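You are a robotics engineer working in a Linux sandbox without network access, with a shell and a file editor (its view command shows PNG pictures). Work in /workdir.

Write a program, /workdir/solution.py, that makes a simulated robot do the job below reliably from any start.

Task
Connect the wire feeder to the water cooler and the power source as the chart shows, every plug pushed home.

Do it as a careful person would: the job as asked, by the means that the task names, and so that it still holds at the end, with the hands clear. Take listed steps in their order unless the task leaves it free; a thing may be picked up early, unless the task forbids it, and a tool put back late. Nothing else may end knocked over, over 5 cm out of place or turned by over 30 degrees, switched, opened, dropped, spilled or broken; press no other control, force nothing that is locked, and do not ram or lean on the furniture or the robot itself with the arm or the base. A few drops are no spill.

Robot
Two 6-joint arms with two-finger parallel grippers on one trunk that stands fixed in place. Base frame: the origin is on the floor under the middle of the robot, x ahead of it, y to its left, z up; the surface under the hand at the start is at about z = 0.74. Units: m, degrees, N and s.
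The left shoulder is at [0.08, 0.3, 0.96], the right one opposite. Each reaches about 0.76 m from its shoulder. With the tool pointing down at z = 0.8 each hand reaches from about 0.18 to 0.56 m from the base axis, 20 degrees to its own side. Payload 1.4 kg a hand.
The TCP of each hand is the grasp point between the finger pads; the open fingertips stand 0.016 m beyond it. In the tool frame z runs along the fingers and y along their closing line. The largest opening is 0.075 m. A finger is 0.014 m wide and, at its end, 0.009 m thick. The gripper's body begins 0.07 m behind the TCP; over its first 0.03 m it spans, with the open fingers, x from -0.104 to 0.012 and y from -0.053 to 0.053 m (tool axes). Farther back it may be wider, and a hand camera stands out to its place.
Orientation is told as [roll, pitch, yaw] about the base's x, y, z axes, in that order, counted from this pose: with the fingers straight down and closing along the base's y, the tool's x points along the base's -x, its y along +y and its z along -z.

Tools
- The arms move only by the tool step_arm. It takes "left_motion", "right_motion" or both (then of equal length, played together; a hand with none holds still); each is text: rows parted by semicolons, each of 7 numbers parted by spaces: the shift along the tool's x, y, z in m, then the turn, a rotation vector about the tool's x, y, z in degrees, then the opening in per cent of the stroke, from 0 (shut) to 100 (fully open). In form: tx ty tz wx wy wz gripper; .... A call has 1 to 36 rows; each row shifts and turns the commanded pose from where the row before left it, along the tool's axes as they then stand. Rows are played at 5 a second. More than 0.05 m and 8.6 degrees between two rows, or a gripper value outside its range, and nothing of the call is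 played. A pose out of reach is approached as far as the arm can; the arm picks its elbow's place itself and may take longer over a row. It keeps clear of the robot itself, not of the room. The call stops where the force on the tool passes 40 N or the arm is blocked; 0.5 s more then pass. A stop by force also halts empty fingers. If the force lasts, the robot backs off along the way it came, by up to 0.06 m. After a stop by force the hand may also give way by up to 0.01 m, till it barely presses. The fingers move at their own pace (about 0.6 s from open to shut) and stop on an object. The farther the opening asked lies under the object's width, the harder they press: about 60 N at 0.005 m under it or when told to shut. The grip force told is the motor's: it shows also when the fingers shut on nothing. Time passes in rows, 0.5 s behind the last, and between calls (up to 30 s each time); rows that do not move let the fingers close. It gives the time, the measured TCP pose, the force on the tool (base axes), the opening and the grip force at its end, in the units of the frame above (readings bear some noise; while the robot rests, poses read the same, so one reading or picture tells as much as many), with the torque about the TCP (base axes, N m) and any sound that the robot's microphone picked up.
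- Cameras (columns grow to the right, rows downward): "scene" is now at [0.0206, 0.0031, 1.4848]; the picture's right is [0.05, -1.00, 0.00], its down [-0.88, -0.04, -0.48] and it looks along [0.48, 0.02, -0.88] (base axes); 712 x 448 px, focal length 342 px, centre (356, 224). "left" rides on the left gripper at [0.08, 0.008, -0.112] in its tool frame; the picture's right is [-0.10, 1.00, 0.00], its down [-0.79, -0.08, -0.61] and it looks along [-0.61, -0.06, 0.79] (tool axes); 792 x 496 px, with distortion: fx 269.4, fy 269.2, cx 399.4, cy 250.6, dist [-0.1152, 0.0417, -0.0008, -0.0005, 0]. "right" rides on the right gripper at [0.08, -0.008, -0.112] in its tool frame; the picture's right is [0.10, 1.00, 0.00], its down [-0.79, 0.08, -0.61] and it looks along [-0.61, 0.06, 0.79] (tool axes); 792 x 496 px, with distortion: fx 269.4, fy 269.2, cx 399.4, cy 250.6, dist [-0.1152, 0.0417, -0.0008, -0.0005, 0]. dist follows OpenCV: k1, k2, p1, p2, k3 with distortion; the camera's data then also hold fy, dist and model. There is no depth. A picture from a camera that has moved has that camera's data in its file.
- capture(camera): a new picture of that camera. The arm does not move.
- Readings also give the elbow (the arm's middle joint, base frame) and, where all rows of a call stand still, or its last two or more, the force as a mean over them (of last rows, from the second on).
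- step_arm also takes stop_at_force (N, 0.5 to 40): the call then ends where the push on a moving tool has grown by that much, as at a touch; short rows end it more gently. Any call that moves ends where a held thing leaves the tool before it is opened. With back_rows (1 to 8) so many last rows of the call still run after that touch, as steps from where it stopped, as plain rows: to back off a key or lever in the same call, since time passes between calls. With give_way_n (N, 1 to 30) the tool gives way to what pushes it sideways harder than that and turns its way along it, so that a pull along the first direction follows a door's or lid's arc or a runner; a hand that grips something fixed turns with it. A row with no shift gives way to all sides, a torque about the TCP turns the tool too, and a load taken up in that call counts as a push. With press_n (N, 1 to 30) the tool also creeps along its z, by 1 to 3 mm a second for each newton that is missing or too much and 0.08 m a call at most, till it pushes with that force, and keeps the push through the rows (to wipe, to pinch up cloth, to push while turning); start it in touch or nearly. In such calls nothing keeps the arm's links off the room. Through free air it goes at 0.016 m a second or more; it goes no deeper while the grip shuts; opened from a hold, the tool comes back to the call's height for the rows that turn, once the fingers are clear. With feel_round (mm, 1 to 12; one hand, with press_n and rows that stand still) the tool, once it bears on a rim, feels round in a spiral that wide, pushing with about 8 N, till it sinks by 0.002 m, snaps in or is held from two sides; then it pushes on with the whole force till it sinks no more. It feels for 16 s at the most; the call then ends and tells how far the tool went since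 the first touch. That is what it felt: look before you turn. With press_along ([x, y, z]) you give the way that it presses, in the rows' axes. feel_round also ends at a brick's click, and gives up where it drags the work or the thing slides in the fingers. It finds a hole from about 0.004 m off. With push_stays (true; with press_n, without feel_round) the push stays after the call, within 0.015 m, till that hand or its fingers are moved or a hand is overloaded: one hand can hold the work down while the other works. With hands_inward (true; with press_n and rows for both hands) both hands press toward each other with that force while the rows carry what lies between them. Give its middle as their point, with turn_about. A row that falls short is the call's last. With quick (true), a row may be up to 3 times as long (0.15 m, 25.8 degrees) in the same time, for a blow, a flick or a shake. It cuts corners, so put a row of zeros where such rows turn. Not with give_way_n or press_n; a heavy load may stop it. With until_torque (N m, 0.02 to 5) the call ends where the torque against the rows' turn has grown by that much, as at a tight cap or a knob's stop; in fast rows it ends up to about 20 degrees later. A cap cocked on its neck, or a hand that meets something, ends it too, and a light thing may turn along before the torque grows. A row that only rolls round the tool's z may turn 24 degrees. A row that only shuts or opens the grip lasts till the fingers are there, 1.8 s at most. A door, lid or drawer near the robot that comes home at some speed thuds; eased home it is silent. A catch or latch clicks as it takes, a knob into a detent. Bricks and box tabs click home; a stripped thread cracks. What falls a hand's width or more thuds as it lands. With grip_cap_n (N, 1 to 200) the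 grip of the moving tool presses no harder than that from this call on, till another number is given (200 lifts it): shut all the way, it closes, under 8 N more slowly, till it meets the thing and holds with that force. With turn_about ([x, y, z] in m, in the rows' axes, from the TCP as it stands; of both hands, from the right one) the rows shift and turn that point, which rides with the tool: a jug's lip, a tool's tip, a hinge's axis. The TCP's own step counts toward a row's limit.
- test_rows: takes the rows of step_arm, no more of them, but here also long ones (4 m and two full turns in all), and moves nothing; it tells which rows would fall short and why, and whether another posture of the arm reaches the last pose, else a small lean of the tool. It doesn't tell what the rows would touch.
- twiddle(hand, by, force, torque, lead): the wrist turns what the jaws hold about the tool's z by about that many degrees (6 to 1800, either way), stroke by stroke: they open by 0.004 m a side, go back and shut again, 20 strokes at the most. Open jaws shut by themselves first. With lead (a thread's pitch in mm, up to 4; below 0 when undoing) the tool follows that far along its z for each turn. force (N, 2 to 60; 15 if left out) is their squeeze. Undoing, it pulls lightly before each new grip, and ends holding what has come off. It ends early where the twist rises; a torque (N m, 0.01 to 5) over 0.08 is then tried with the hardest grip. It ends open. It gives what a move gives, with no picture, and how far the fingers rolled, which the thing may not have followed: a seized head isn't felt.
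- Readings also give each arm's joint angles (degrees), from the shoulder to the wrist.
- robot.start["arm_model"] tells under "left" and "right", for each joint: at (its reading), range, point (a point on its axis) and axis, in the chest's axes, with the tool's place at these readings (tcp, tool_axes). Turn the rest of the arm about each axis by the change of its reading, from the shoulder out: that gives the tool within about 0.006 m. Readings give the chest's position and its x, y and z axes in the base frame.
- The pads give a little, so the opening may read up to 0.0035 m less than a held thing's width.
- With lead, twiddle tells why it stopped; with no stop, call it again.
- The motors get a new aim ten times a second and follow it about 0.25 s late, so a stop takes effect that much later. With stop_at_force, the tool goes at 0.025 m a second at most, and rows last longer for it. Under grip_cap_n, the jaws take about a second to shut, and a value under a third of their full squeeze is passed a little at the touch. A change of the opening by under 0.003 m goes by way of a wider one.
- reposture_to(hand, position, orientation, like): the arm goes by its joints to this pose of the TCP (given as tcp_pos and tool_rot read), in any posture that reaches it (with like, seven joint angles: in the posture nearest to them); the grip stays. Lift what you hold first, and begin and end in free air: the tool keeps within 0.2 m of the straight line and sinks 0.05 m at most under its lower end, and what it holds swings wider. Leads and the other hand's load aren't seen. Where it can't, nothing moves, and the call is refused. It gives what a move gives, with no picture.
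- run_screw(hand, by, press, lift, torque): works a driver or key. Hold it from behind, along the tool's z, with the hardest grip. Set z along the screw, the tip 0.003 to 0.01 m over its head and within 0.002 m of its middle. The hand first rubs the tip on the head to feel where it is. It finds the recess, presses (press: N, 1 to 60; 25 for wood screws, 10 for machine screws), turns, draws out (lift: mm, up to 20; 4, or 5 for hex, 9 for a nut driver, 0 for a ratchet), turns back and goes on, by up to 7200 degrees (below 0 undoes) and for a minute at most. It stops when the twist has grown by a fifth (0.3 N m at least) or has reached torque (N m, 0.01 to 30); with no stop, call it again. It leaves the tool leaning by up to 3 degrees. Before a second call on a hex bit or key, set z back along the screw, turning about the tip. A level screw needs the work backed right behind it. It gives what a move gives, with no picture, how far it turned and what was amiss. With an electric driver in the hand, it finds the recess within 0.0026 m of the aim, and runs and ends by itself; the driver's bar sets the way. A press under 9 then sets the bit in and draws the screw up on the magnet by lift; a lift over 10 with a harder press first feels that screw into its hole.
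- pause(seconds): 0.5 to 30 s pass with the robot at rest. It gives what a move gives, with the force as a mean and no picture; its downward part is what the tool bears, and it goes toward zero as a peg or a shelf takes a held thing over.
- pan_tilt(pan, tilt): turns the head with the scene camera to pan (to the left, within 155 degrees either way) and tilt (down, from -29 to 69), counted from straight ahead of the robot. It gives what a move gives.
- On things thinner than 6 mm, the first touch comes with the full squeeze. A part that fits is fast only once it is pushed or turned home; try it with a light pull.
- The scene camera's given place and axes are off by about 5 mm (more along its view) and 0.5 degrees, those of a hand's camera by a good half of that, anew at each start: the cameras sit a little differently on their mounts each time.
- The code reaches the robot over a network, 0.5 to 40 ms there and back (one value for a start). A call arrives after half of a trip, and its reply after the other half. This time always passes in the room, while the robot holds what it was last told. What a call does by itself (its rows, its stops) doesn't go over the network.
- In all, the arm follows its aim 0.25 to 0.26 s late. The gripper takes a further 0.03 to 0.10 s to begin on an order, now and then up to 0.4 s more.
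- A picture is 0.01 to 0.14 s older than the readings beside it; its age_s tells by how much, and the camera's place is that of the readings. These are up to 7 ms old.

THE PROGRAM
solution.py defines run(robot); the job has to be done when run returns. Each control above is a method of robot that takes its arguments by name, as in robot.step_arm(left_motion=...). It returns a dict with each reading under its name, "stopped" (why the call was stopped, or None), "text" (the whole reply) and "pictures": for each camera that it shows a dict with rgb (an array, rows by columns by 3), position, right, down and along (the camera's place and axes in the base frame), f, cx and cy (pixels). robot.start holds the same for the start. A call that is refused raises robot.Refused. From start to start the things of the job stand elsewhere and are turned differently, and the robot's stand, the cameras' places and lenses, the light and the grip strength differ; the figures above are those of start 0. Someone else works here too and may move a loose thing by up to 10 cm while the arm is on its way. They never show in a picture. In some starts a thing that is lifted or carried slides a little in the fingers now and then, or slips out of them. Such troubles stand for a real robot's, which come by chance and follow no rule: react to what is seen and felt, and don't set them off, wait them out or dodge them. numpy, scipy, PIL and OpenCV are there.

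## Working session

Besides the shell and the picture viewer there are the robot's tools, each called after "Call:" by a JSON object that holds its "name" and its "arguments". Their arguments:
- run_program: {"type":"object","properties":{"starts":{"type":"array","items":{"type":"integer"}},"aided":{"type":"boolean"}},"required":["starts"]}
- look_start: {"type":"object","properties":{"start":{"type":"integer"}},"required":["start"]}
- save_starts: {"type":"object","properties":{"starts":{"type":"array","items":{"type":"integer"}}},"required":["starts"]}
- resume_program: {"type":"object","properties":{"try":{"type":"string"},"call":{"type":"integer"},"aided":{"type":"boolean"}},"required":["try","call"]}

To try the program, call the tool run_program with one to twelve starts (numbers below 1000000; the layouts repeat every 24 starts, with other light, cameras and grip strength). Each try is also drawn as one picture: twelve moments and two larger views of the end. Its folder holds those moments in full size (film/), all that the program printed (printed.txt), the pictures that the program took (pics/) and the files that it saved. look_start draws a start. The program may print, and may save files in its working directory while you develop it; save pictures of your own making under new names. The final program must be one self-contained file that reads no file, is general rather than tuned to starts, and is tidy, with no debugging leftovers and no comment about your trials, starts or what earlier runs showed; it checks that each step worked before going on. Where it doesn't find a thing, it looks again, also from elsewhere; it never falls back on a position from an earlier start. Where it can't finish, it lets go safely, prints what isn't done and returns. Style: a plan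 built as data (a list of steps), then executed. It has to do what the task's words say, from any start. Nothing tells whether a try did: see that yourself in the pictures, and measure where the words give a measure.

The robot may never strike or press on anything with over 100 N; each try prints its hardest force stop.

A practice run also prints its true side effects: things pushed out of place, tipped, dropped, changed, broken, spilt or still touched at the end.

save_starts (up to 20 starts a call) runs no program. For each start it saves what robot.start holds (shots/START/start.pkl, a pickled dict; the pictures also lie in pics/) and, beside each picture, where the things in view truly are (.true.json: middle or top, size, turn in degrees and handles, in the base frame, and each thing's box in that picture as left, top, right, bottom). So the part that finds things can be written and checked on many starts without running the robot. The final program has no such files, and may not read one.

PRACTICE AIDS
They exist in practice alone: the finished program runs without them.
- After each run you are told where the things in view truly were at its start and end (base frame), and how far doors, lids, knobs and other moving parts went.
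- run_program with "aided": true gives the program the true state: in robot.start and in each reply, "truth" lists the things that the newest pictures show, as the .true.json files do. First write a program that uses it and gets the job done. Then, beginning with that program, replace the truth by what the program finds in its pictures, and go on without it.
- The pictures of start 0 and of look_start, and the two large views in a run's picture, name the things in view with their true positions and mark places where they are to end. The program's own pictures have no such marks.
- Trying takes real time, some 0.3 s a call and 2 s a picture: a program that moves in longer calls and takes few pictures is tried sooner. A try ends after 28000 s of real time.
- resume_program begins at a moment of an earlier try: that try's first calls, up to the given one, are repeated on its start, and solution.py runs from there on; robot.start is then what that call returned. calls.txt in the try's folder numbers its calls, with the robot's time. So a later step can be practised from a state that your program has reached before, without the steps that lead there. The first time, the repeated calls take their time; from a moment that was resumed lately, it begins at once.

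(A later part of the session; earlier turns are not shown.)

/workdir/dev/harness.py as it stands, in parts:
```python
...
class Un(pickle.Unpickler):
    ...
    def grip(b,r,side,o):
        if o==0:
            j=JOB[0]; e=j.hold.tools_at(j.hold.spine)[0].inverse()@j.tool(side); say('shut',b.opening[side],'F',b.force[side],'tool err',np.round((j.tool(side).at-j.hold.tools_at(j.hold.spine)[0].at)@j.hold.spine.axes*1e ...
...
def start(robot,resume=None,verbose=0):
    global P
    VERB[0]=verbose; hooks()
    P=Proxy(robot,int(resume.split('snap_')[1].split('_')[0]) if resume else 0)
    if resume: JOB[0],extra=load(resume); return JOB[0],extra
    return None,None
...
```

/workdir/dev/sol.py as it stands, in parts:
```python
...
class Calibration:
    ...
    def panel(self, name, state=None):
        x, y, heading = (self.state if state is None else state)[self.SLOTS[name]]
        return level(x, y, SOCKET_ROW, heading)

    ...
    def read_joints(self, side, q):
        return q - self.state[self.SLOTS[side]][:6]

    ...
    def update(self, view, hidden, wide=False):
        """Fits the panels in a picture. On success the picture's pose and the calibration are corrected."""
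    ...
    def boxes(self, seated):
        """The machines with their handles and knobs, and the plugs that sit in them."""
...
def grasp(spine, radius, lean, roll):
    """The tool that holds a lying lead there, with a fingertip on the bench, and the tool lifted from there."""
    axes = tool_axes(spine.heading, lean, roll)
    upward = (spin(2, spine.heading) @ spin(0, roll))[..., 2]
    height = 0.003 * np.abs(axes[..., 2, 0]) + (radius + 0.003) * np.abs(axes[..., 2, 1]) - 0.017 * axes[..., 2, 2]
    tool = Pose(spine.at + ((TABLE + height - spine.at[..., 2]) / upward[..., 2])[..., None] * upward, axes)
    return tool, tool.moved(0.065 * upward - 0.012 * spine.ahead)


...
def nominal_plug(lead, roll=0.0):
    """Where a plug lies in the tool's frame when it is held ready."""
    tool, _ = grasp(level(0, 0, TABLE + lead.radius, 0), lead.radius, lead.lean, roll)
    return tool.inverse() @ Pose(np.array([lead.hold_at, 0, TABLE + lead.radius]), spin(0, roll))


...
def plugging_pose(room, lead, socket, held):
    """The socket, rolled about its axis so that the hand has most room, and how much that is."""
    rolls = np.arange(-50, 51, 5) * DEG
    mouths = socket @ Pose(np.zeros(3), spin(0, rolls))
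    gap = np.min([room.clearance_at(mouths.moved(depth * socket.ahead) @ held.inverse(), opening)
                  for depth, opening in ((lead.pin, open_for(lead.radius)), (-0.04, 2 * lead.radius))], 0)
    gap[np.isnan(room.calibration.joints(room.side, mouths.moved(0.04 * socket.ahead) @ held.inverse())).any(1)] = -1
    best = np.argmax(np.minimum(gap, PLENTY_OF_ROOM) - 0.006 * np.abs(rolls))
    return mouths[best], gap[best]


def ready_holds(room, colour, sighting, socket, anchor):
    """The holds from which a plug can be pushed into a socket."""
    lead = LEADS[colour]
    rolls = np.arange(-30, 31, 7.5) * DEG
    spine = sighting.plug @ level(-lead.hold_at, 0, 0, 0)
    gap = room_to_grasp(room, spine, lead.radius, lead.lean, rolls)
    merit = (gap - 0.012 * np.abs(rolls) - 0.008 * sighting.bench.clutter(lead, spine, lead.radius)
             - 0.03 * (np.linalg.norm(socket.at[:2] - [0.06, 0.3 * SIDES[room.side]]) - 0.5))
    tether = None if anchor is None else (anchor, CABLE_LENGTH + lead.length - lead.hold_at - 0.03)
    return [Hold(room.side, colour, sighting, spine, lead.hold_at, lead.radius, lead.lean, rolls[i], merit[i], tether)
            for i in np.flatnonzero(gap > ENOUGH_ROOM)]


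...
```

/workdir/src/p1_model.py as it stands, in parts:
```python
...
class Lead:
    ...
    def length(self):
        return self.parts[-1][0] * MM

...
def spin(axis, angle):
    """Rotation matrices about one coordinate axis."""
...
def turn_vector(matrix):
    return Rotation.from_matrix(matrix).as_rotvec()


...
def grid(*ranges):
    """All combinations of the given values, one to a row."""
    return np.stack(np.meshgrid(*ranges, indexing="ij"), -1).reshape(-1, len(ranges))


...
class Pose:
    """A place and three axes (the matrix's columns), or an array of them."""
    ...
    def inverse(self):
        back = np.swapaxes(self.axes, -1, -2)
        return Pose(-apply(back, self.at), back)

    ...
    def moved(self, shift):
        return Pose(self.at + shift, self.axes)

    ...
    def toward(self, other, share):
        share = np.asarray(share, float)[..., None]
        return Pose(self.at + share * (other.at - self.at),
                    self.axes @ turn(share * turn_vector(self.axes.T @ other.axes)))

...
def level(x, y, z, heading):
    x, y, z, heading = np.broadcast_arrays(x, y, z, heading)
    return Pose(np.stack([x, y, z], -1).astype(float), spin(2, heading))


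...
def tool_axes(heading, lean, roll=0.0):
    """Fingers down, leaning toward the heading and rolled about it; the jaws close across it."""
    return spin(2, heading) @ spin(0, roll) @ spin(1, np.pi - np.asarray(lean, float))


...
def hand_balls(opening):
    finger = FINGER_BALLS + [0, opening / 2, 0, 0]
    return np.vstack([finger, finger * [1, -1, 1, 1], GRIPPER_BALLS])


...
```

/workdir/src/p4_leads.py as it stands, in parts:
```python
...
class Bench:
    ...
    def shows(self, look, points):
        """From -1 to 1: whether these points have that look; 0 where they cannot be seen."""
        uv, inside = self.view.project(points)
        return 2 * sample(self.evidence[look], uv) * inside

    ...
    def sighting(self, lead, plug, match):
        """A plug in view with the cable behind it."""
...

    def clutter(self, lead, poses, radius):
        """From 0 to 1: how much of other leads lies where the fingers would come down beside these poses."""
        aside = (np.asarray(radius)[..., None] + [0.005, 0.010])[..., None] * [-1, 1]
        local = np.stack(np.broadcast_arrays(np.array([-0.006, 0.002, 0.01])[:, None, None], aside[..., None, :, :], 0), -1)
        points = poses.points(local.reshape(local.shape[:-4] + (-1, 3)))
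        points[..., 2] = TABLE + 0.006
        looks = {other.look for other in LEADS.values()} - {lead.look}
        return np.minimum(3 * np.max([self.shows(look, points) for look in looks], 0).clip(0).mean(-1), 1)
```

```bash
cd /workdir; ls runs | tail -30; ls shots | head -40; ls runs/019_start1 | head -20; cat dev/last.py; cat dev/sm.py
```

```text
014_start1
014_start2
014_start3
014_start4
015_start1
015_start2
015_start3
015_start4
015_start5
015_start7
016_start7
017_start1
017_start4
017_start5
017_start7
018_start1
018_start13
018_start2
018_start5
018_start7
018_start9
019_start1
019_start10
019_start2
019_start22
019_start3
019_start5
019_start7
019_start9
020_start12
0
1
10
11
12
13
14
15
16
17
18
19
2
20
21
22
23
3
4
5
6
7
8
9
calls.txt
film
film.png
log.pkl
log.txt
pics
printed.txt
snap_000_look.pkl
snap_003_look.pkl
snap_005_look.pkl
snap_008_look.pkl
snap_009_step.pkl
snap_010_look.pkl
snap_012_look.pkl
snap_016_step.pkl
snap_017_look.pkl
snap_019_look.pkl
snap_029_step.pkl
snap_030_look.pkl
snap_032_look.pkl
import sys,glob,os
from PIL import Image, ImageDraw
# last scene picture(s) of runs:  last.py cols scale run[:k]...
c=int(sys.argv[1]); sc=float(sys.argv[2]); ims=[]
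for a in sys.argv[3:]:
    run,_,ks=a.partition(':'); d=glob.glob(f'/workdir/runs/{run}')[0]
    F=sorted(glob.glob(d+'/pics/*scene.png'),key=lambda f:int(os.path.basename(f).split('_')[0]))
    for k in (range(2,len(F)) if ks=='all' else [int(k) for k in (ks or '-1').split(',')]):
        im=Image.open(F[k]).convert('RGB').crop((130,110,600,390)); im=im.resize((int(im.width*sc),int(im.height*sc)),Image.BICUBIC); ImageDraw.Draw(im).text((3,3),f'{run} {k} {os.path.basename(F[k])[:4]}',fill=(255,255,0)); ims.append(im)
W,H=ims[0].size; g=Image.new('RGB',(W*c,H*((len(ims)+c-1)//c)))
for i,im in enumerate(ims): g.paste(im,(W*(i%c),H*(i//c)))
g.save('/workdir/dev/g.png')
"""compact log: sm.py run [from_call [to_call]]"""
import sys,re,glob
for d in sorted(glob.glob('/workdir/runs/'+sys.argv[1])):
    lo=int(sys.argv[2]) if len(sys.argv)>2 else 0; hi=int(sys.argv[3]) if len(sys.argv)>3 else 1e9
    print('#####',d.split('/')[-1],end=''); 
    for l in open(d+'/log.txt'):
        m=re.match(r'\[(\d+) (\d+)s\] (.*)',l)
        if not m: print('\n',l.rstrip()[:150],end=''); continue
        n,t,s=int(m[1]),m[2],m[3].strip()
        if not lo<=n<=hi: continue
        if s.startswith('=='): w=s.split(); print(f'\n{w[1]}/{w[2][0]} {t}s:',end='')
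        elif s.startswith('hold'): print(f' [{n}]',re.sub(r' m-?\d+ match| l4[678]| s(53|50|62)\b| r0| l0','',s[5:].split(' T(')[0]).replace('MOVE ','>'),end='')
        elif s.startswith('BLIND'): print(' blind',end='')
        elif s.startswith('shut'):
            z=float(re.search(r'tool err \[([^\]]*)\]',s)[1].split()[2])
            if z>3.5: print(f' high{z:.0f}',end='')
        elif s.startswith('!!'): print(' !!',s.split(': ',1)[-1].replace('the force on the tool passed its limit at','').replace('stopped: stopped in','')[:48].split('(the')[0]+';',end='')
        elif s.startswith('push'): r=s.split()[2]; print(f' push{n}'+(f' roll{r}' if r!='0' else ''),end='')
        elif s.startswith('tips'): print(f' x{s.count("(")}',end='')
        elif s.startswith('| heard'): print(' '+s[9:].upper().replace('SNAP','ok'),end='')
        elif 'out of reach' in s: print(' SHORT',end='')
    print()
```

View /workdir/start0/pics/000_scene.png

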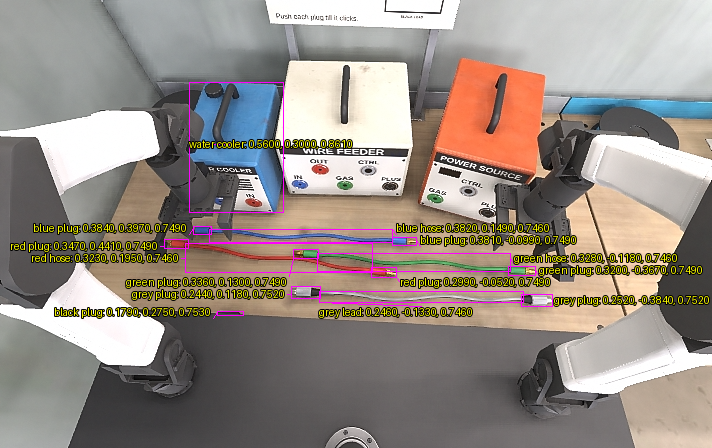

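```bash
cd /workdir; python3 dev/last.py 3 1.3 019_start1:all; python3 dev/sm.py '019_start1' | cut -c1-600; cat dev/e1.py | head -30
```

```text
##### 019_start1
blue/f 22s: [10] L 8/+37@91 >13/+51@90 s28 l20 r-30 0.56 !! the left arm  row 5 (left hand):  46 N ; [17] L 8/+32@100 >13/+44@90 s80 r-30 0.55 [30] L 11/+2@-89 r7 0.43 push38 ok x17
blue/c 103s: [59] L 21/+46@87 0.58 !! the left arm  row 1 (left hand):  40 N ; [68] L 21/+46@86 0.61 push76 ok x20
red/f 165s: [100] L 17/+19@-80 >15/+36@-90 s128 0.28 [113] L 17/-1@-96 0.56 high8 push121 ok x21
red/c 232s: [146] L 26/+38@101 r15 0.76 high4 push154 ok x25
green/f 282s: [183] R 14/+10@84 0.32 high9 !! the right arm  row 6 (right hand): the held thin; [193] R 18/+12@94 0.44 push201 roll5 !! the plug did not find the socket; x26 [235] R 17/+12@103 0.65 push243 !! the plug did not click home; x31 [282] R 20/-35@-96 >15/-38@-90 s28 0.63 [295] R 16/+9@108 0.44 push303 !! the plug did not click home; x20 [331] R 22/-38@-104 >15/-38@-90 s28 0.70 [344] L 15/+4@-77 >16/-3@-77 s104 0.68 high12 !! the fingers did not close on it alone;
green/p 549s: [353] R 6/-33@-67 r30 0.79 !! the right arm  row 5 (right hand):  47 N ; [360] R 6/-33@-66 r30 0.80 !! the right arm  row 5 (right hand):  47 N ; [367] R 7/-30@118 >13/-30@118 s92 l-20 r-15 0.78 [380] R 12/-34@-72 0.68 push388 roll-45 ok x17
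grey/f 648s: [409] R 26/-29@-93 >13/-46@-75 s28 0.51 !! the right arm  row 5 (right hand):  46 N ; [416] R 25/-23@-104 >13/-43@-90 s86 0.51 [429] R 24/-1@100 r7 0.61 high8 push437 ok x23
grey/p 742s: [464] R 19/-40@-77 r-7 0.56 push472 roll-5 ok x20
black/f 787s: [496] R 30/-25@-94 >17/-53@-90 s34 r-15 0.76 [509] R 25/-3@101 0.67 high5 !! the right arm fell short; THUD, THUD [526] R 32/+10@95 r30 0.44 blind !! the fingers did not close on it alone; !! its end is not in view and in reach; !! its end is not in view and in reach;
"""true camera poses of a run's hand pictures, with the machines at their true places"""
import sys,glob,json,os; sys.path.insert(0,'/workdir/dev')
from c1 import *
def run_pictures(run):
    d=sorted(glob.glob(f'/workdir/runs/{run}*'))[0]; L=pickle.load(open(d+'/log.pkl','rb'))
    files=[f for f in sorted(glob.glob(d+'/pics/*.png'),key=lambda f:int(os.path.basename(f).split('_')[0])) if not os.path.basename(f).startswith('000')]
    last=None; out=[]; i=0
    for n,name,kw,r in L:
        if 'left_tcp_pos' in r: last=r
        if name=='capture':
            f=files[i]; i+=1; p=json.load(open(f[:-4]+'.json')); p['rgb']=np.array(Image.open(f).convert('RGB'))
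            out.append((n,kw['camera'],p,last,r.get('truth'),f))
    return d,out
def true_state(n):
    st=np.zeros(9)
    for cam in('scene','left','right'):
      for th in truth(n,cam):
        for i,(m,k) in enumerate((('cooler','water cooler'),('feeder','wire feeder'),('power','power source'))):
            if th['name']==k:
                a=(th['yaw']+90)*DEG; p=np.array(th['centre'][:2])-(th['size'][1]/2-(0.014 if m=='power' else 0))*np.array([np.cos(a),np.sin(a)]); st[3*i:3*i+3]=[*p,a]
    return st
if __name__=='__main__':
    run=sys.argv[1]; d,pics=run_pictures(run); n0=int(d.split('start')[1])
    import harness
    job=harness.load(sorted(glob.glob(d+'/snap_*.pkl'))[-1])[0]; C=job.calibration
    st=true_state(n0%24); print('est',C.state[:9].round(3),'true',st.round(3))
    base=C.state.copy(); k=[i for i in (0,3,6) if st[i]]; off=np.mean([st[i:i+2]-base[i:i+2] for i in k],0); base[[0,3,6]]+=off[0]; base[[1,4,7]]+=off[1]
    res=[]
    for n,cam,p,r,tr,f in pics:
        if cam=='scene': continue
```

```bash
cd /workdir; cat > src/p5_motion.py <<'EOF'
# ------------------------------------------------------------------------------ moving the arms

PARKED = np.array([0, 0, 86, 72, 90, 0]) * DEG
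JOINT_LEVER = np.array([0.4, 0.45, 0.35, 0.25, 0.2, 0.12])
ROW_SHIFT, ROW_TURN = 0.048, 8.4 * DEG
FINGER_COUNT = 2 * len(FINGER_BALLS)
LOOP_STEPS = ((0.12, 0.008), (0.18, -0.017), (0.235, -0.045))  # a seated lead droops: how far out, how far over its socket


class Setback(Exception):
    """Something did not work out; the step can be tried again."""


def other(side):
    return "left" if side == "right" else "right"


def rows_needed(start, end):
    cosine = (np.sum(start.axes * end.axes, (-2, -1)) - 1) / 2
    return np.maximum(np.linalg.norm(end.at - start.at, axis=-1) / ROW_SHIFT,
                      np.arccos(np.clip(cosine, -1, 1)) / ROW_TURN)


class Body:
    """The robot's readings and commands. Its poses are as the arms read them, not calibrated."""

    def __init__(self, robot):
        self.robot = robot
        self.popped = False
        self.note(robot.start)
        self.aim = dict(self.read)
        self.grip = {side: STROKE for side in SIDES}

    def note(self, reply):
        self.read, self.opening, self.force = {}, {}, {}
        for side in SIDES:
            turned = Rotation.from_euler("xyz", reply[side + "_tool_rot"], degrees=True).as_matrix()
            self.read[side] = Pose(np.array(reply[side + "_tcp_pos"], float), turned @ np.diag([-1.0, 1, -1]))
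            self.opening[side] = float(reply[side + "_opening"])
            self.force[side] = np.array(reply[side + "_contact_force"], float)
        self.heard = " ".join(line for line in reply["text"].splitlines() if line.startswith("heard"))
        self.popped |= "pop" in self.heard

    def play(self, paths, pace=1.0, rest=0, **options):
        """Takes the commanded poses, in step, along straight lines through the paths, then rests for some rows."""
        rows = {side: [] for side in paths}
        for poses in zip(*paths.values()):
            count = int(max(rows_needed(self.aim[side], pose) for side, pose in zip(paths, poses)) / pace) + 1
            for side, pose in zip(paths, poses):
                line = self.aim[side].toward(pose, np.linspace(0, 1, count + 1))
                steps = line[:-1].inverse() @ line[1:]
                rows[side] += list(np.column_stack([steps.at, turn_vector(steps.axes) / DEG]))
                self.aim[side] = pose
        texts = {side: [" ".join(f"{value:.5f}" for value in (*row, min(100 * self.grip[side] / STROKE, 100)))
                        for row in rows[side] + [np.zeros(6)] * rest] for side in paths}
        for first in range(0, max(map(len, texts.values())), 36):
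            try:
                reply = self.robot.step_arm(**{side + "_motion": ";".join(texts[side][first:first + 36]) for side in paths}, **options)
                self.note(reply)
                trouble = reply["stopped"]
            except self.robot.Refused as refusal:
                trouble = f"refused: {refusal}"
            if trouble:
                self.aim.update({side: self.read[side] for side in paths})
                raise Setback(f"a move was {trouble}")

    def move(self, paths, **options):
        """Like play, but counted from where the tools have got to, which takes out their lag."""
        self.aim.update({side: self.read[side] for side in paths})
        self.play(paths, **options)

    def set_grip(self, side, opening):
        self.grip[side] = opening
        self.play({side: []}, rest=2)


def gap_between(balls, far_balls):
    """How much farther apart two arms are than they have to be."""
    (centres, radii), (far_centres, far_radii) = balls, far_balls
    apart = np.linalg.norm(centres[..., ::2, None, :] - far_centres[..., None, ::2, :], axis=-1)
    return (apart - radii[::2, None] - far_radii[::2]).min((-2, -1)) - 0.03


class Room:
    """What one arm has to keep clear of: firm things, the other arm's balls, and the leads that hang from their sockets."""

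    def __init__(self, side, calibration, seated, far_balls=None):
        self.side, self.calibration, self.far_balls = side, calibration, far_balls
        self.firm = [*calibration.boxes(seated), *TRUNK, *SHOULDERS,
                     Box(calibration.panel("cooler"), (-0.5, WALL + 0.02, -1), (1, 1, 1))]
        self.loops = []
        for colour, machine in seated:
            socket = calibration.socket(machine, colour)
            ends = socket.inverse().points([calibration.socket(name, c).at for c, name in seated if c == colour])[:, 1] / 2
            self.loops += [Box(socket, (-out, ends.min() - 0.015, -0.2), (0, ends.max() + 0.015, top)) for out, top in LOOP_STEPS]

    def leeway(self, q):
        """How far the joints are from their limits, counted as a gap."""
        read = self.calibration.read_joints(self.side, q)
        return np.nan_to_num(0.15 * np.minimum(read - JOINT_RANGE[:, 0], JOINT_RANGE[:, 1] - read).min(-1), nan=-1)

    def reaches(self, tools):
        return self.leeway(self.calibration.joints(self.side, tools)) > 0.002

    def clearance(self, q, opening):
        """The least gap between the arm and anything firm."""
        centres, radii = self.calibration.balls(self.side, np.nan_to_num(q), opening)
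        gap = np.min([box.distance(centres) for box in self.firm], 0)
        gap[..., -len(WRIST_BALLS) - 9:] -= 0.006
        gap[..., -2:] += 0.05
        over_bench = centres[..., 2] - TABLE + 0.03 * (np.arange(len(radii)) < FINGER_COUNT)
        least = np.minimum((np.minimum(gap, over_bench) - radii).min(-1), self.leeway(q))
        return least if self.far_balls is None else np.minimum(least, gap_between((centres, radii), self.far_balls))

    def clearance_at(self, tools, opening):
        return self.clearance(self.calibration.joints(self.side, tools), opening)

    def gap_to_loops(self, tools, balls):
        """The least gap between the hanging leads and some balls (x, y, z, radius) that ride on the tool."""
        centres = tools.points(balls[:, :3])
        return (np.min([np.ones(centres.shape[:-1])] + [box.distance(centres) for box in self.loops], 0) - balls[:, 3]).min(-1)


@dataclass
class Mover:
    """An arm about to move. Its load is some points, in the tool's frame, on a lead that it carries: the first on the cable."""
    room: Room
    opening: float
    load: np.ndarray


class Router:
    """Finds clear ways for one arm or for both. Joint angles have one row for each mover.

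    Where two movers carry a lead, or one does and its other end is tied to a place, the ends stay within the tether's length.
    """

    def __init__(self, movers, ties, tether):
        self.movers, self.ties, self.tether = movers, ties, tether
        self.calibration = movers[0].room.calibration
        self.sides = [mover.room.side for mover in movers]

    def tools(self, q):
        return [self.calibration.tool(side, q[..., i, :]) for i, side in enumerate(self.sides)]

    def joints(self, tools):
        return np.stack([self.calibration.joints(side, tool) for side, tool in zip(self.sides, tools)], -2)

    def gaps(self, q):
        """Columns of gaps that must stay open, followed by each mover's gap to the lying and hanging leads."""
        known = np.nan_to_num(q)
        firm, soft, ties = [], [], list(self.ties)
        for i, (mover, tool) in enumerate(zip(self.movers, self.tools(known))):
            firm.append(mover.room.clearance(q[:, i], mover.opening))
            balls = np.vstack([hand_balls(mover.opening), np.column_stack([mover.load, np.full(len(mover.load), 0.02)])])
            low = (tool.points(balls[:, :3])[..., 2] - balls[:, 3]).min(1) - TABLE - 0.025
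            soft.append(np.minimum(mover.room.gap_to_loops(tool, balls), low) + 0.01)
            if len(mover.load):
                carried = tool.points(mover.load)
                firm.append(np.min([carried[..., 2] - TABLE] + [box.distance(carried) - 0.008 for box in mover.room.firm], 0)[:, 1:].min(1))
                ties.append(carried[:, 0])
        if len(self.movers) == 2:
            firm.append(gap_between(*(self.calibration.balls(side, known[:, i], 0.03) for i, side in enumerate(self.sides))))
        if len(ties) == 2:
            firm.append(self.tether - np.linalg.norm(ties[0] - ties[1], axis=-1))
        return np.stack(firm + soft, -1)

    def climb_out(self, q):
        """The way straight up from these joint angles, for each mover as far as that is clear and is needed."""
        count, heights = len(self.movers), []
        for i in range(count):
            lifts = 0.01 * np.arange(15)[:, None] * (np.arange(count) == i)
            gap = self.gaps(self.joints([tool.moved(lift[:, None] * UP) for tool, lift in zip(self.tools(q), lifts.T)]))
            fine = (gap >= np.minimum(gap[0] - 0.003, 0.012))[:, :-count].all(1) & np.r_[True, gap[:-1, i - count] < 0.02]
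            heights.append(0.01 * max(np.argmin(np.r_[fine, False]) - 1, 0))
        shares = np.linspace(0, 1, int(np.ceil(max(heights) / 0.041)) + 1)[1:, None]
        return np.vstack([q[None], self.joints([tool.moved(shares * height * UP) for tool, height in zip(self.tools(q), heights)])])

    def route(self, start, goal):
        """Joint angles, a row apart, along a clear way that rises out of the leads and sinks among them upright."""
        rise, descent = self.climb_out(start), self.climb_out(goal)[::-1]
        corners = np.vstack([rise, self.detour(rise[-1], descent[0]), descent])
        return np.vstack([self.rows_between(a, b) for a, b in zip(corners[:-1], corners[1:])])

    def vias(self, start, goal):
        """Random joint angles round the way that is straight in the joints, and round the one that is straight in the room."""
        shares = RANDOM.uniform(size=200)
        straight = self.joints([a.toward(b, shares) for a, b in zip(self.tools(start), self.tools(goal))])
        vias = RANDOM.permutation(np.vstack([start + shares[:, None, None] * (goal - start), straight]))
        vias += RANDOM.uniform(0, 0.8, (400, 1, 1)) ** 2 * (PARKED - vias) * [0, 1, 1, 1, 0, 0]
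        return vias + RANDOM.uniform(0, 0.25, (400, 1, 1)) ** 2 * RANDOM.normal(size=vias.shape) / JOINT_LEVER

    def detour(self, start, goal):
        """Corners between two sets of joint angles that keep the gaps open; at a pinch, all but those to the leads."""
        def distance(a, b):
            return np.linalg.norm((a - b) * JOINT_LEVER, axis=-1).max(-1)

        ends = np.array([start, goal])
        at_ends = self.gaps(ends)

        def clear(q, kinds):
            wanted = np.minimum((at_ends + 0.1 * distance(q[:, None], ends)[..., None]).min(1) - 0.003, 0.02)
            wanted[:, -len(self.movers):] -= 0.007
            return (self.gaps(q) >= wanted)[:, kinds].all(1)

        for kinds in (slice(None), slice(-len(self.movers)), slice(-len(self.movers))):
            vias = self.vias(start, goal)
            nodes = np.vstack([ends, vias[clear(vias, kinds)][:70]])
            cost = distance(nodes[:, None], nodes) + 0.02
            checked = set()
            for _ in range(250):
                onward = dijkstra(cost, indices=1, return_predecessors=True)[1]
                if onward[0] < 0:
                    break
                chain = [0]
                while chain[-1] != 1:
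                    chain.append(onward[chain[-1]])
                for a, b in set(zip(chain[:-1], chain[1:])) - checked:
                    if not clear(np.linspace(nodes[a], nodes[b], int(cost[a, b] / 0.015) + 2), kinds).all():
                        cost[a, b] = cost[b, a] = np.inf
                        break
                    checked.add((a, b))
                else:
                    return nodes[chain[1:-1]]
        raise Setback("there is no clear way")

    def rows_between(self, start, end):
        needed = np.max([rows_needed(tools[:-1], tools[1:]) for tools in self.tools(np.linspace(start, end, 60))], 0)
        rows = np.r_[0, np.cumsum(needed + 1e-9)]
        marks = np.linspace(0, rows[-1], int(rows[-1] / 0.9) + 2)[1:]
        return start + np.interp(marks, rows, np.linspace(0, 1, 60))[:, None, None] * (end - start)


EOF
python3 - <<'EOF'
import re
p='/workdir/src/p4_leads.py'; s=open(p).read()
i=s.index('    def clutter(')
s=s[:i]+'''    def clutter(self, lead, poses, places):
        """From 0 to 1: how much of other leads lies at these places (ahead, aside) about the poses."""
        points = poses.points(np.concatenate([places, np.zeros_like(places[..., :1])], -1))
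        points[..., 2] = TABLE + 0.006
        looks = {other.look for other in LEADS.values()} - {lead.look}
        return np.minimum(3 * np.max([self.shows(look, points) for look in looks], 0).clip(0).mean(-1), 1)


'''
open(p,'w').write(s)
EOF
cat > src/p6_holds.py <<'EOF'
# ------------------------------------------------------------------------------ choosing holds

ENOUGH_ROOM = 0.002
PLENTY_OF_ROOM = 0.014
RESTING_BEND = 0.085
STIFF_END = 0.04  # so much of a cable goes straight on from where it is held
ABOUT_TURN = level(0, 0, 0, np.pi)


def grasp(spine, radius, lean, roll):
    """The tool that holds a lying lead there, with a fingertip on the bench, and the tool lifted from there."""
    axes = tool_axes(spine.heading, lean, roll)
    upward = (spin(2, spine.heading) @ spin(0, roll))[..., 2]
    height = 0.003 * np.abs(axes[..., 2, 0]) + (radius + 0.003) * np.abs(axes[..., 2, 1]) - 0.017 * axes[..., 2, 2]
    tool = Pose(spine.at + ((TABLE + height - spine.at[..., 2]) / upward[..., 2])[..., None] * upward, axes)
    return tool, tool.moved(0.065 * upward - 0.012 * spine.ahead)


def open_for(radius):
    return 2 * radius + 0.013


@dataclass
class Hold:
    """A way to hold one end of a lead: by its plug, ready for a socket, or just so as to move it.

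    The spine is the pose on the lying lead between the fingers, so far behind the plug's tip, with x toward it. The hand
    faces the same way unless it is flipped. The cable is what there is of it between the hold and the lead's other plug.
    """
    side: str
    colour: str
    machine: str
    sighting: Sighting
    spine: Pose
    behind: float
    radius: float
    flip: float
    lean: float
    roll: float
    cable: float
    merit: float
    ready: bool = False
    plug: Pose = None
    width: float = 0.0

    @property
    def lead(self):
        return LEADS[self.colour]

    def tools_at(self, spine, roll=None):
        return grasp(spine @ level(0, 0, 0, self.flip), self.radius, self.lean, self.roll if roll is None else roll)

    @property
    def in_hand(self):
        """The spine in the tool's frame."""
        spine = level(0, 0, TABLE + self.radius, 0)
        return self.tools_at(spine, 0.0)[0].inverse() @ spine

    def outlet(self, spine):
        """Where the cable sets out toward the lead's other end."""
        return spine @ level(min(self.behind - self.lead.length, 0), 0, 0, np.pi)

    @property
    def load(self):
        tip = self.in_hand.points([(min(self.behind, 0.12), 0, 0)])
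        return np.vstack([self.outlet(self.in_hand).points([(STIFF_END, 0, 0)]), tip])


def other_machine(colour, machine):
    return next(name for name, _ in CHART[colour] if name != machine)


def own_side(colour, machine):
    """Which of a lead's two sockets, the left or the right, is the one in this machine."""
    order = list(MACHINES)
    return "left" if order.index(machine) < order.index(other_machine(colour, machine)) else "right"


def socket_outlet(calibration, colour, machine):
    lead = LEADS[colour]
    return calibration.socket(machine, colour) @ level(lead.pin - lead.length, 0, 0, np.pi)


def tether_length(cable):
    return cable - 2 * STIFF_END - 0.02


def resting_curve(calibration, colour, machine, length):
    """The pose, so far along the cable, of a lead that sits in this machine and bends round toward its other one."""
    way = SIDES[own_side(colour, machine)]
    angle = min(length / RESTING_BEND, np.pi / 2)
    aside = length + RESTING_BEND * (1 - np.cos(angle) - angle)
    return socket_outlet(calibration, colour, machine) @ level(RESTING_BEND * np.sin(angle), way * aside, 0, way * angle)


def station(calibration, side):
    """Where a plug's tip is best laid for the arm on that side: out at the end of the row of machines, pointing away."""
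    feeder = calibration.panel("feeder")
    if side == "left":
        return feeder @ level(-0.22, (feeder.inverse() @ calibration.panel("cooler")).at[1] + WALL - 0.03, 0, np.pi / 2)
    outermost = (feeder.inverse() @ calibration.socket("power", "black")).at
    return feeder @ level(-0.17, outermost[1] - 0.23, 0, -np.pi / 2)


def off_the_bench(calibration, points):
    """How far points lie outside the free strip between the machines and the bench's edge."""
    feeder = calibration.panel("feeder")
    end = (feeder.inverse() @ calibration.panel("cooler")).at[1] + WALL - 0.02
    return Box(feeder, (-0.24, -0.62, -1), (-0.07, end, 1)).distance(points).clip(0)


def nominal_plug(lead):
    """Where a plug lies in the tool's frame when it is held ready."""
    tool, _ = grasp(level(0, 0, TABLE + lead.radius, 0), lead.radius, lead.lean, 0.0)
    return tool.inverse() @ level(lead.hold_at, 0, TABLE + lead.radius, 0)


def room_to_grasp(room, tools, radius):
    opening = open_for(np.max(radius))
    return np.minimum(np.minimum(*(room.clearance_at(tool, opening) for tool in tools)), PLENTY_OF_ROOM)


def crowding(room, bench, lead, spine, radius, tool):
    """How much other leads are in the way of a hand that comes down on this one, counted as a loss of room."""
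    beside = grid((-0.006, 0.002, 0.01), (-0.012, -0.006, 0.006, 0.012))
    beside = beside + np.asarray(radius)[..., None, None] * np.sign(beside) * [0, 1]
    camera = tool @ level(*GRIPPER_BALLS[-1, :3], 0)
    under_camera = bench.clutter(lead, Pose(camera.at, spine.axes), grid((-0.012, 0, 0.012), (-0.016, -0.008, 0, 0.008, 0.016)))
    return (0.018 * bench.clutter(lead, spine, beside) + 0.005 * under_camera * (camera.at[..., 2] < TABLE + 0.045)
            + 0.5 * (0.005 - room.gap_to_loops(tool, hand_balls(0.03))).clip(0, 0.05))


def plug_crowding(bench, lead, plug):
    """The same for other leads that a plug may rest on."""
    return 0.01 * bench.clutter(lead, plug, grid(-lead.length * np.linspace(0, 1.2, 7), np.array([-1, 1]) * (lead.radius + 0.003)))


def plugging_pose(room, lead, socket, held):
    """The socket, rolled about its axis so that the hand has most room, and how much that is."""
    rolls = np.arange(-50, 51, 5) * DEG
    mouths = socket @ Pose(np.zeros(3), spin(0, rolls))
    gap = np.min([room.clearance_at(mouths.moved(depth * socket.ahead) @ held.inverse(), opening)
                  for depth, opening in ((lead.pin, open_for(lead.radius)), (-0.04, 2 * lead.radius))], 0)
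    gap[np.isnan(room.calibration.joints(room.side, mouths.moved(0.04 * socket.ahead) @ held.inverse())).any(1)] = -1
    best = np.argmax(np.minimum(gap, PLENTY_OF_ROOM) - 0.006 * np.abs(rolls))
    return mouths[best], gap[best]


def ready_holds(room, colour, machine, sighting):
    """The holds from which a plug can be pushed into a socket."""
    lead = LEADS[colour]
    rolls = np.arange(-30, 31, 7.5) * DEG
    spine = sighting.plug @ level(-lead.hold_at, 0, 0, 0)
    tools = grasp(spine, lead.radius, lead.lean, rolls)
    gap = room_to_grasp(room, tools, lead.radius)
    merit = (gap - 0.012 * np.abs(rolls) - plug_crowding(sighting.bench, lead, sighting.plug)
             - crowding(room, sighting.bench, lead, spine, lead.radius, tools[0]))
    return [Hold(room.side, colour, machine, sighting, spine, lead.hold_at, lead.radius, 0.0, lead.lean, rolls[i],
                 CABLE_LENGTH, merit[i], ready=True) for i in np.flatnonzero(gap > ENOUGH_ROOM)]


def moving_holds(room, colour, machine, sighting, tie):
    """The holds for laying a lead's end elsewhere. The tie is where its other end is held, if it is."""
    lead = LEADS[colour]
    body_end = max(part[1] for part in lead.parts if part[2] * MM > 0.9 * lead.radius) * MM
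    on_body = sighting.behind < body_end - 0.004
    usable = np.flatnonzero(sighting.shown & (on_body | (sighting.behind > lead.length + 0.015)))
    usable = np.r_[usable[:10], usable[10:24:2]]
    index, flip, lean, roll = grid(usable, (0, np.pi), np.arange(-20, 41, 20) * DEG, np.arange(-30, 31, 15) * DEG).T
    index = index.astype(int)
    spine, behind = sighting.spine[index], sighting.behind[index]
    radius = np.where(on_body, lead.radius, lead.cable_radius)[index]
    cable = CABLE_LENGTH - (behind - lead.length).clip(0)
    if tie is not None and sighting.match == 0:
        cable = np.minimum(cable, np.linalg.norm(spine.at - tie.at, axis=1) + 0.02)
    tools = grasp(spine @ level(0, 0, 0, flip), radius, lean, roll)
    gap = room_to_grasp(room, tools, radius)
    merit = (gap - 0.014 * np.abs(roll) - 0.002 * np.abs(lean) - 0.05 * behind - 0.1 * (behind - 0.14).clip(0) - 0.01
             - crowding(room, sighting.bench, lead, spine, radius, tools[0]))
    return [Hold(room.side, colour, machine, sighting, spine[i], behind[i], radius[i], flip[i], lean[i], roll[i],
                 cable[i], merit[i]) for i in np.flatnonzero(gap > ENOUGH_ROOM)]


def places_to_lay(hold, rooms, takers, anchor):
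    """Places (spine, roll, merit) for a held end, the best first, at which one of the takers can then hold its plug ready.

    They lie round its station or, if the lead's other plug sits in its socket (the anchor), round its resting curve.
    """
    lead, room, bench = hold.lead, rooms[hold.side], hold.sighting.bench
    calibration = room.calibration
    wanted = station(calibration, own_side(hold.colour, hold.machine)) @ level(-hold.behind, 0, 0, 0)
    if anchor:
        wanted = resting_curve(calibration, hold.colour, other_machine(hold.colour, hold.machine), hold.cable - 0.02)
    dx, dy, swing, roll = grid(np.arange(-0.3, 0.061, 0.02), np.arange(-0.16, 0.161, 0.02), np.arange(-60, 61, 10) * DEG,
                               np.array([-20, 0, 20]) * DEG).T
    spines = wanted @ level(dx, dy, TABLE + hold.radius - wanted.at[2], swing)
    plugs = spines @ level(min(hold.behind, 0.2), 0, 0, 0)
    merit = (-0.06 * np.abs(dx) - 0.04 * np.abs(dy) - 0.012 * np.abs(swing) - 0.012 * np.abs(roll)
             - 0.4 * (off_the_bench(calibration, plugs.at) + off_the_bench(calibration, spines.at))
             - (0.02 - np.min([box.distance(plugs.at) for box in room.firm], 0)).clip(0)
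             - 0.3 * (0.03 - np.linalg.norm(spines.at - hold.spine.at, axis=1)).clip(0)
             - ~room.reaches(hold.tools_at(spines, roll)[0]))
    if anchor:
        ties = [outlet.points([(STIFF_END, 0, 0)])[..., 0, :] for outlet in (hold.outlet(spines), anchor)]
        merit -= np.linalg.norm(ties[0] - ties[1], axis=-1) > tether_length(hold.cable)
    keep = np.argsort(-merit)[:600]
    spines, plugs, roll, merit = spines[keep], plugs[keep], roll[keep], merit[keep]
    tools = hold.tools_at(spines, roll)
    gap = room_to_grasp(room, tools, hold.radius)
    merit += np.where(gap > ENOUGH_ROOM, gap / 2, -1) - crowding(room, bench, lead, spines, hold.radius, tools[0]) / 2
    grips = plugs @ level(-lead.hold_at, 0, 0, 0)
    tools = grasp(grips, lead.radius, lead.lean, 0.0)
    merit += np.max([room_to_grasp(rooms[side], tools, lead.radius).clip(-0.03) for side in takers], 0)
    merit -= crowding(room, bench, lead, grips, lead.radius, tools[0]) + plug_crowding(bench, lead, plugs)
    merit -= 0.008 * bench.clutter(lead, plugs, grid(np.arange(-0.16, 0.01, 0.02), np.arange(-0.03, 0.031, 0.006)))
    return [(spines[i], roll[i], merit[i]) for i in np.argsort(-merit)[:40:4] if merit[i] > -0.5]


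def hovering_pose(room, hold, merit_of):
    """The tool pose over the bench, clear of everything, whose spine has the highest merit; or None."""
    calibration = room.calibration
    back, left, height, heading = grid(np.arange(0.1, 0.29, 0.02), np.arange(-0.66, 0.61, 0.02), (0.07, 0.1, 0.13, 0.16),
                                       np.arange(-120, 121, 10) * DEG).T
    spines = calibration.panel("feeder") @ level(-back, left, TABLE + height - SOCKET_ROW, heading)
    merit = merit_of(spines) - 0.1 * height - 0.2 * off_the_bench(calibration, spines.at)
    keep = np.argsort(-merit)[:12000]
    keep = keep[room.reaches(spines[keep] @ hold.in_hand.inverse())][:1500]
    tools = spines[keep] @ hold.in_hand.inverse()
    tips = tools.points(hold.load)[:, 1]
    gap = np.min([room.clearance_at(tools, 2 * hold.radius)] + [box.distance(tips) - 0.01 for box in room.firm], 0)
    balls = np.vstack([hand_balls(2 * hold.radius), np.column_stack([hold.load, [0.01, 0.01]])])
    merit = merit[keep] + np.where(gap > 0.008, np.minimum(gap, 0.02), -1) + np.minimum(room.gap_to_loops(tools, balls), 0.01)
    return tools[np.argmax(merit)] if merit.max(initial=-1) > -0.5 else None


def following_pose(room, hold, outlet, cable):
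    """Where a hand can hold its end at ease while so much cable runs to it from an outlet; or None."""
    def merit_of(spines):
        own = hold.outlet(spines)
        chord = own.at - outlet.at
        leaving, arriving = ((heading - np.arctan2(chord[:, 1], chord[:, 0]) + np.pi) % (2 * np.pi) - np.pi
                             for heading in (outlet.heading, spines.heading))
        at_ease = 0.95 * cable * (1 - (2 * leaving ** 2 - leaving * arriving + 2 * arriving ** 2) / 30)
        stretch = np.linalg.norm(chord + STIFF_END * (own.ahead - outlet.ahead), axis=1) - tether_length(cable)
        return (-0.3 * np.abs(np.linalg.norm(chord, axis=1) - at_ease) - (stretch > -0.005)
                - 0.012 * (leaving ** 2 + leaving * arriving + arriving ** 2))

    return hovering_pose(room, hold, merit_of)


def drawing_pose(room, hold, shunned):
    """Where a hand holds its end so that the lead is drawn out straight toward its station, away from some places; or None."""
    wanted = station(room.calibration, hold.side) @ level(-hold.behind, 0, 0, 0)

    def merit_of(spines):
        local = wanted.inverse() @ spines
        merit = 0.2 * local.at[:, 0] - 0.05 * np.abs(local.at[:, 1]) - 0.01 * np.abs(local.heading)
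        return merit - sum(0.03 * (np.linalg.norm((spines.at - place)[:, :2], axis=1) < 0.05) for place in shunned)

    return hovering_pose(room, hold, merit_of)


EOF
```

```text
(no output)
```

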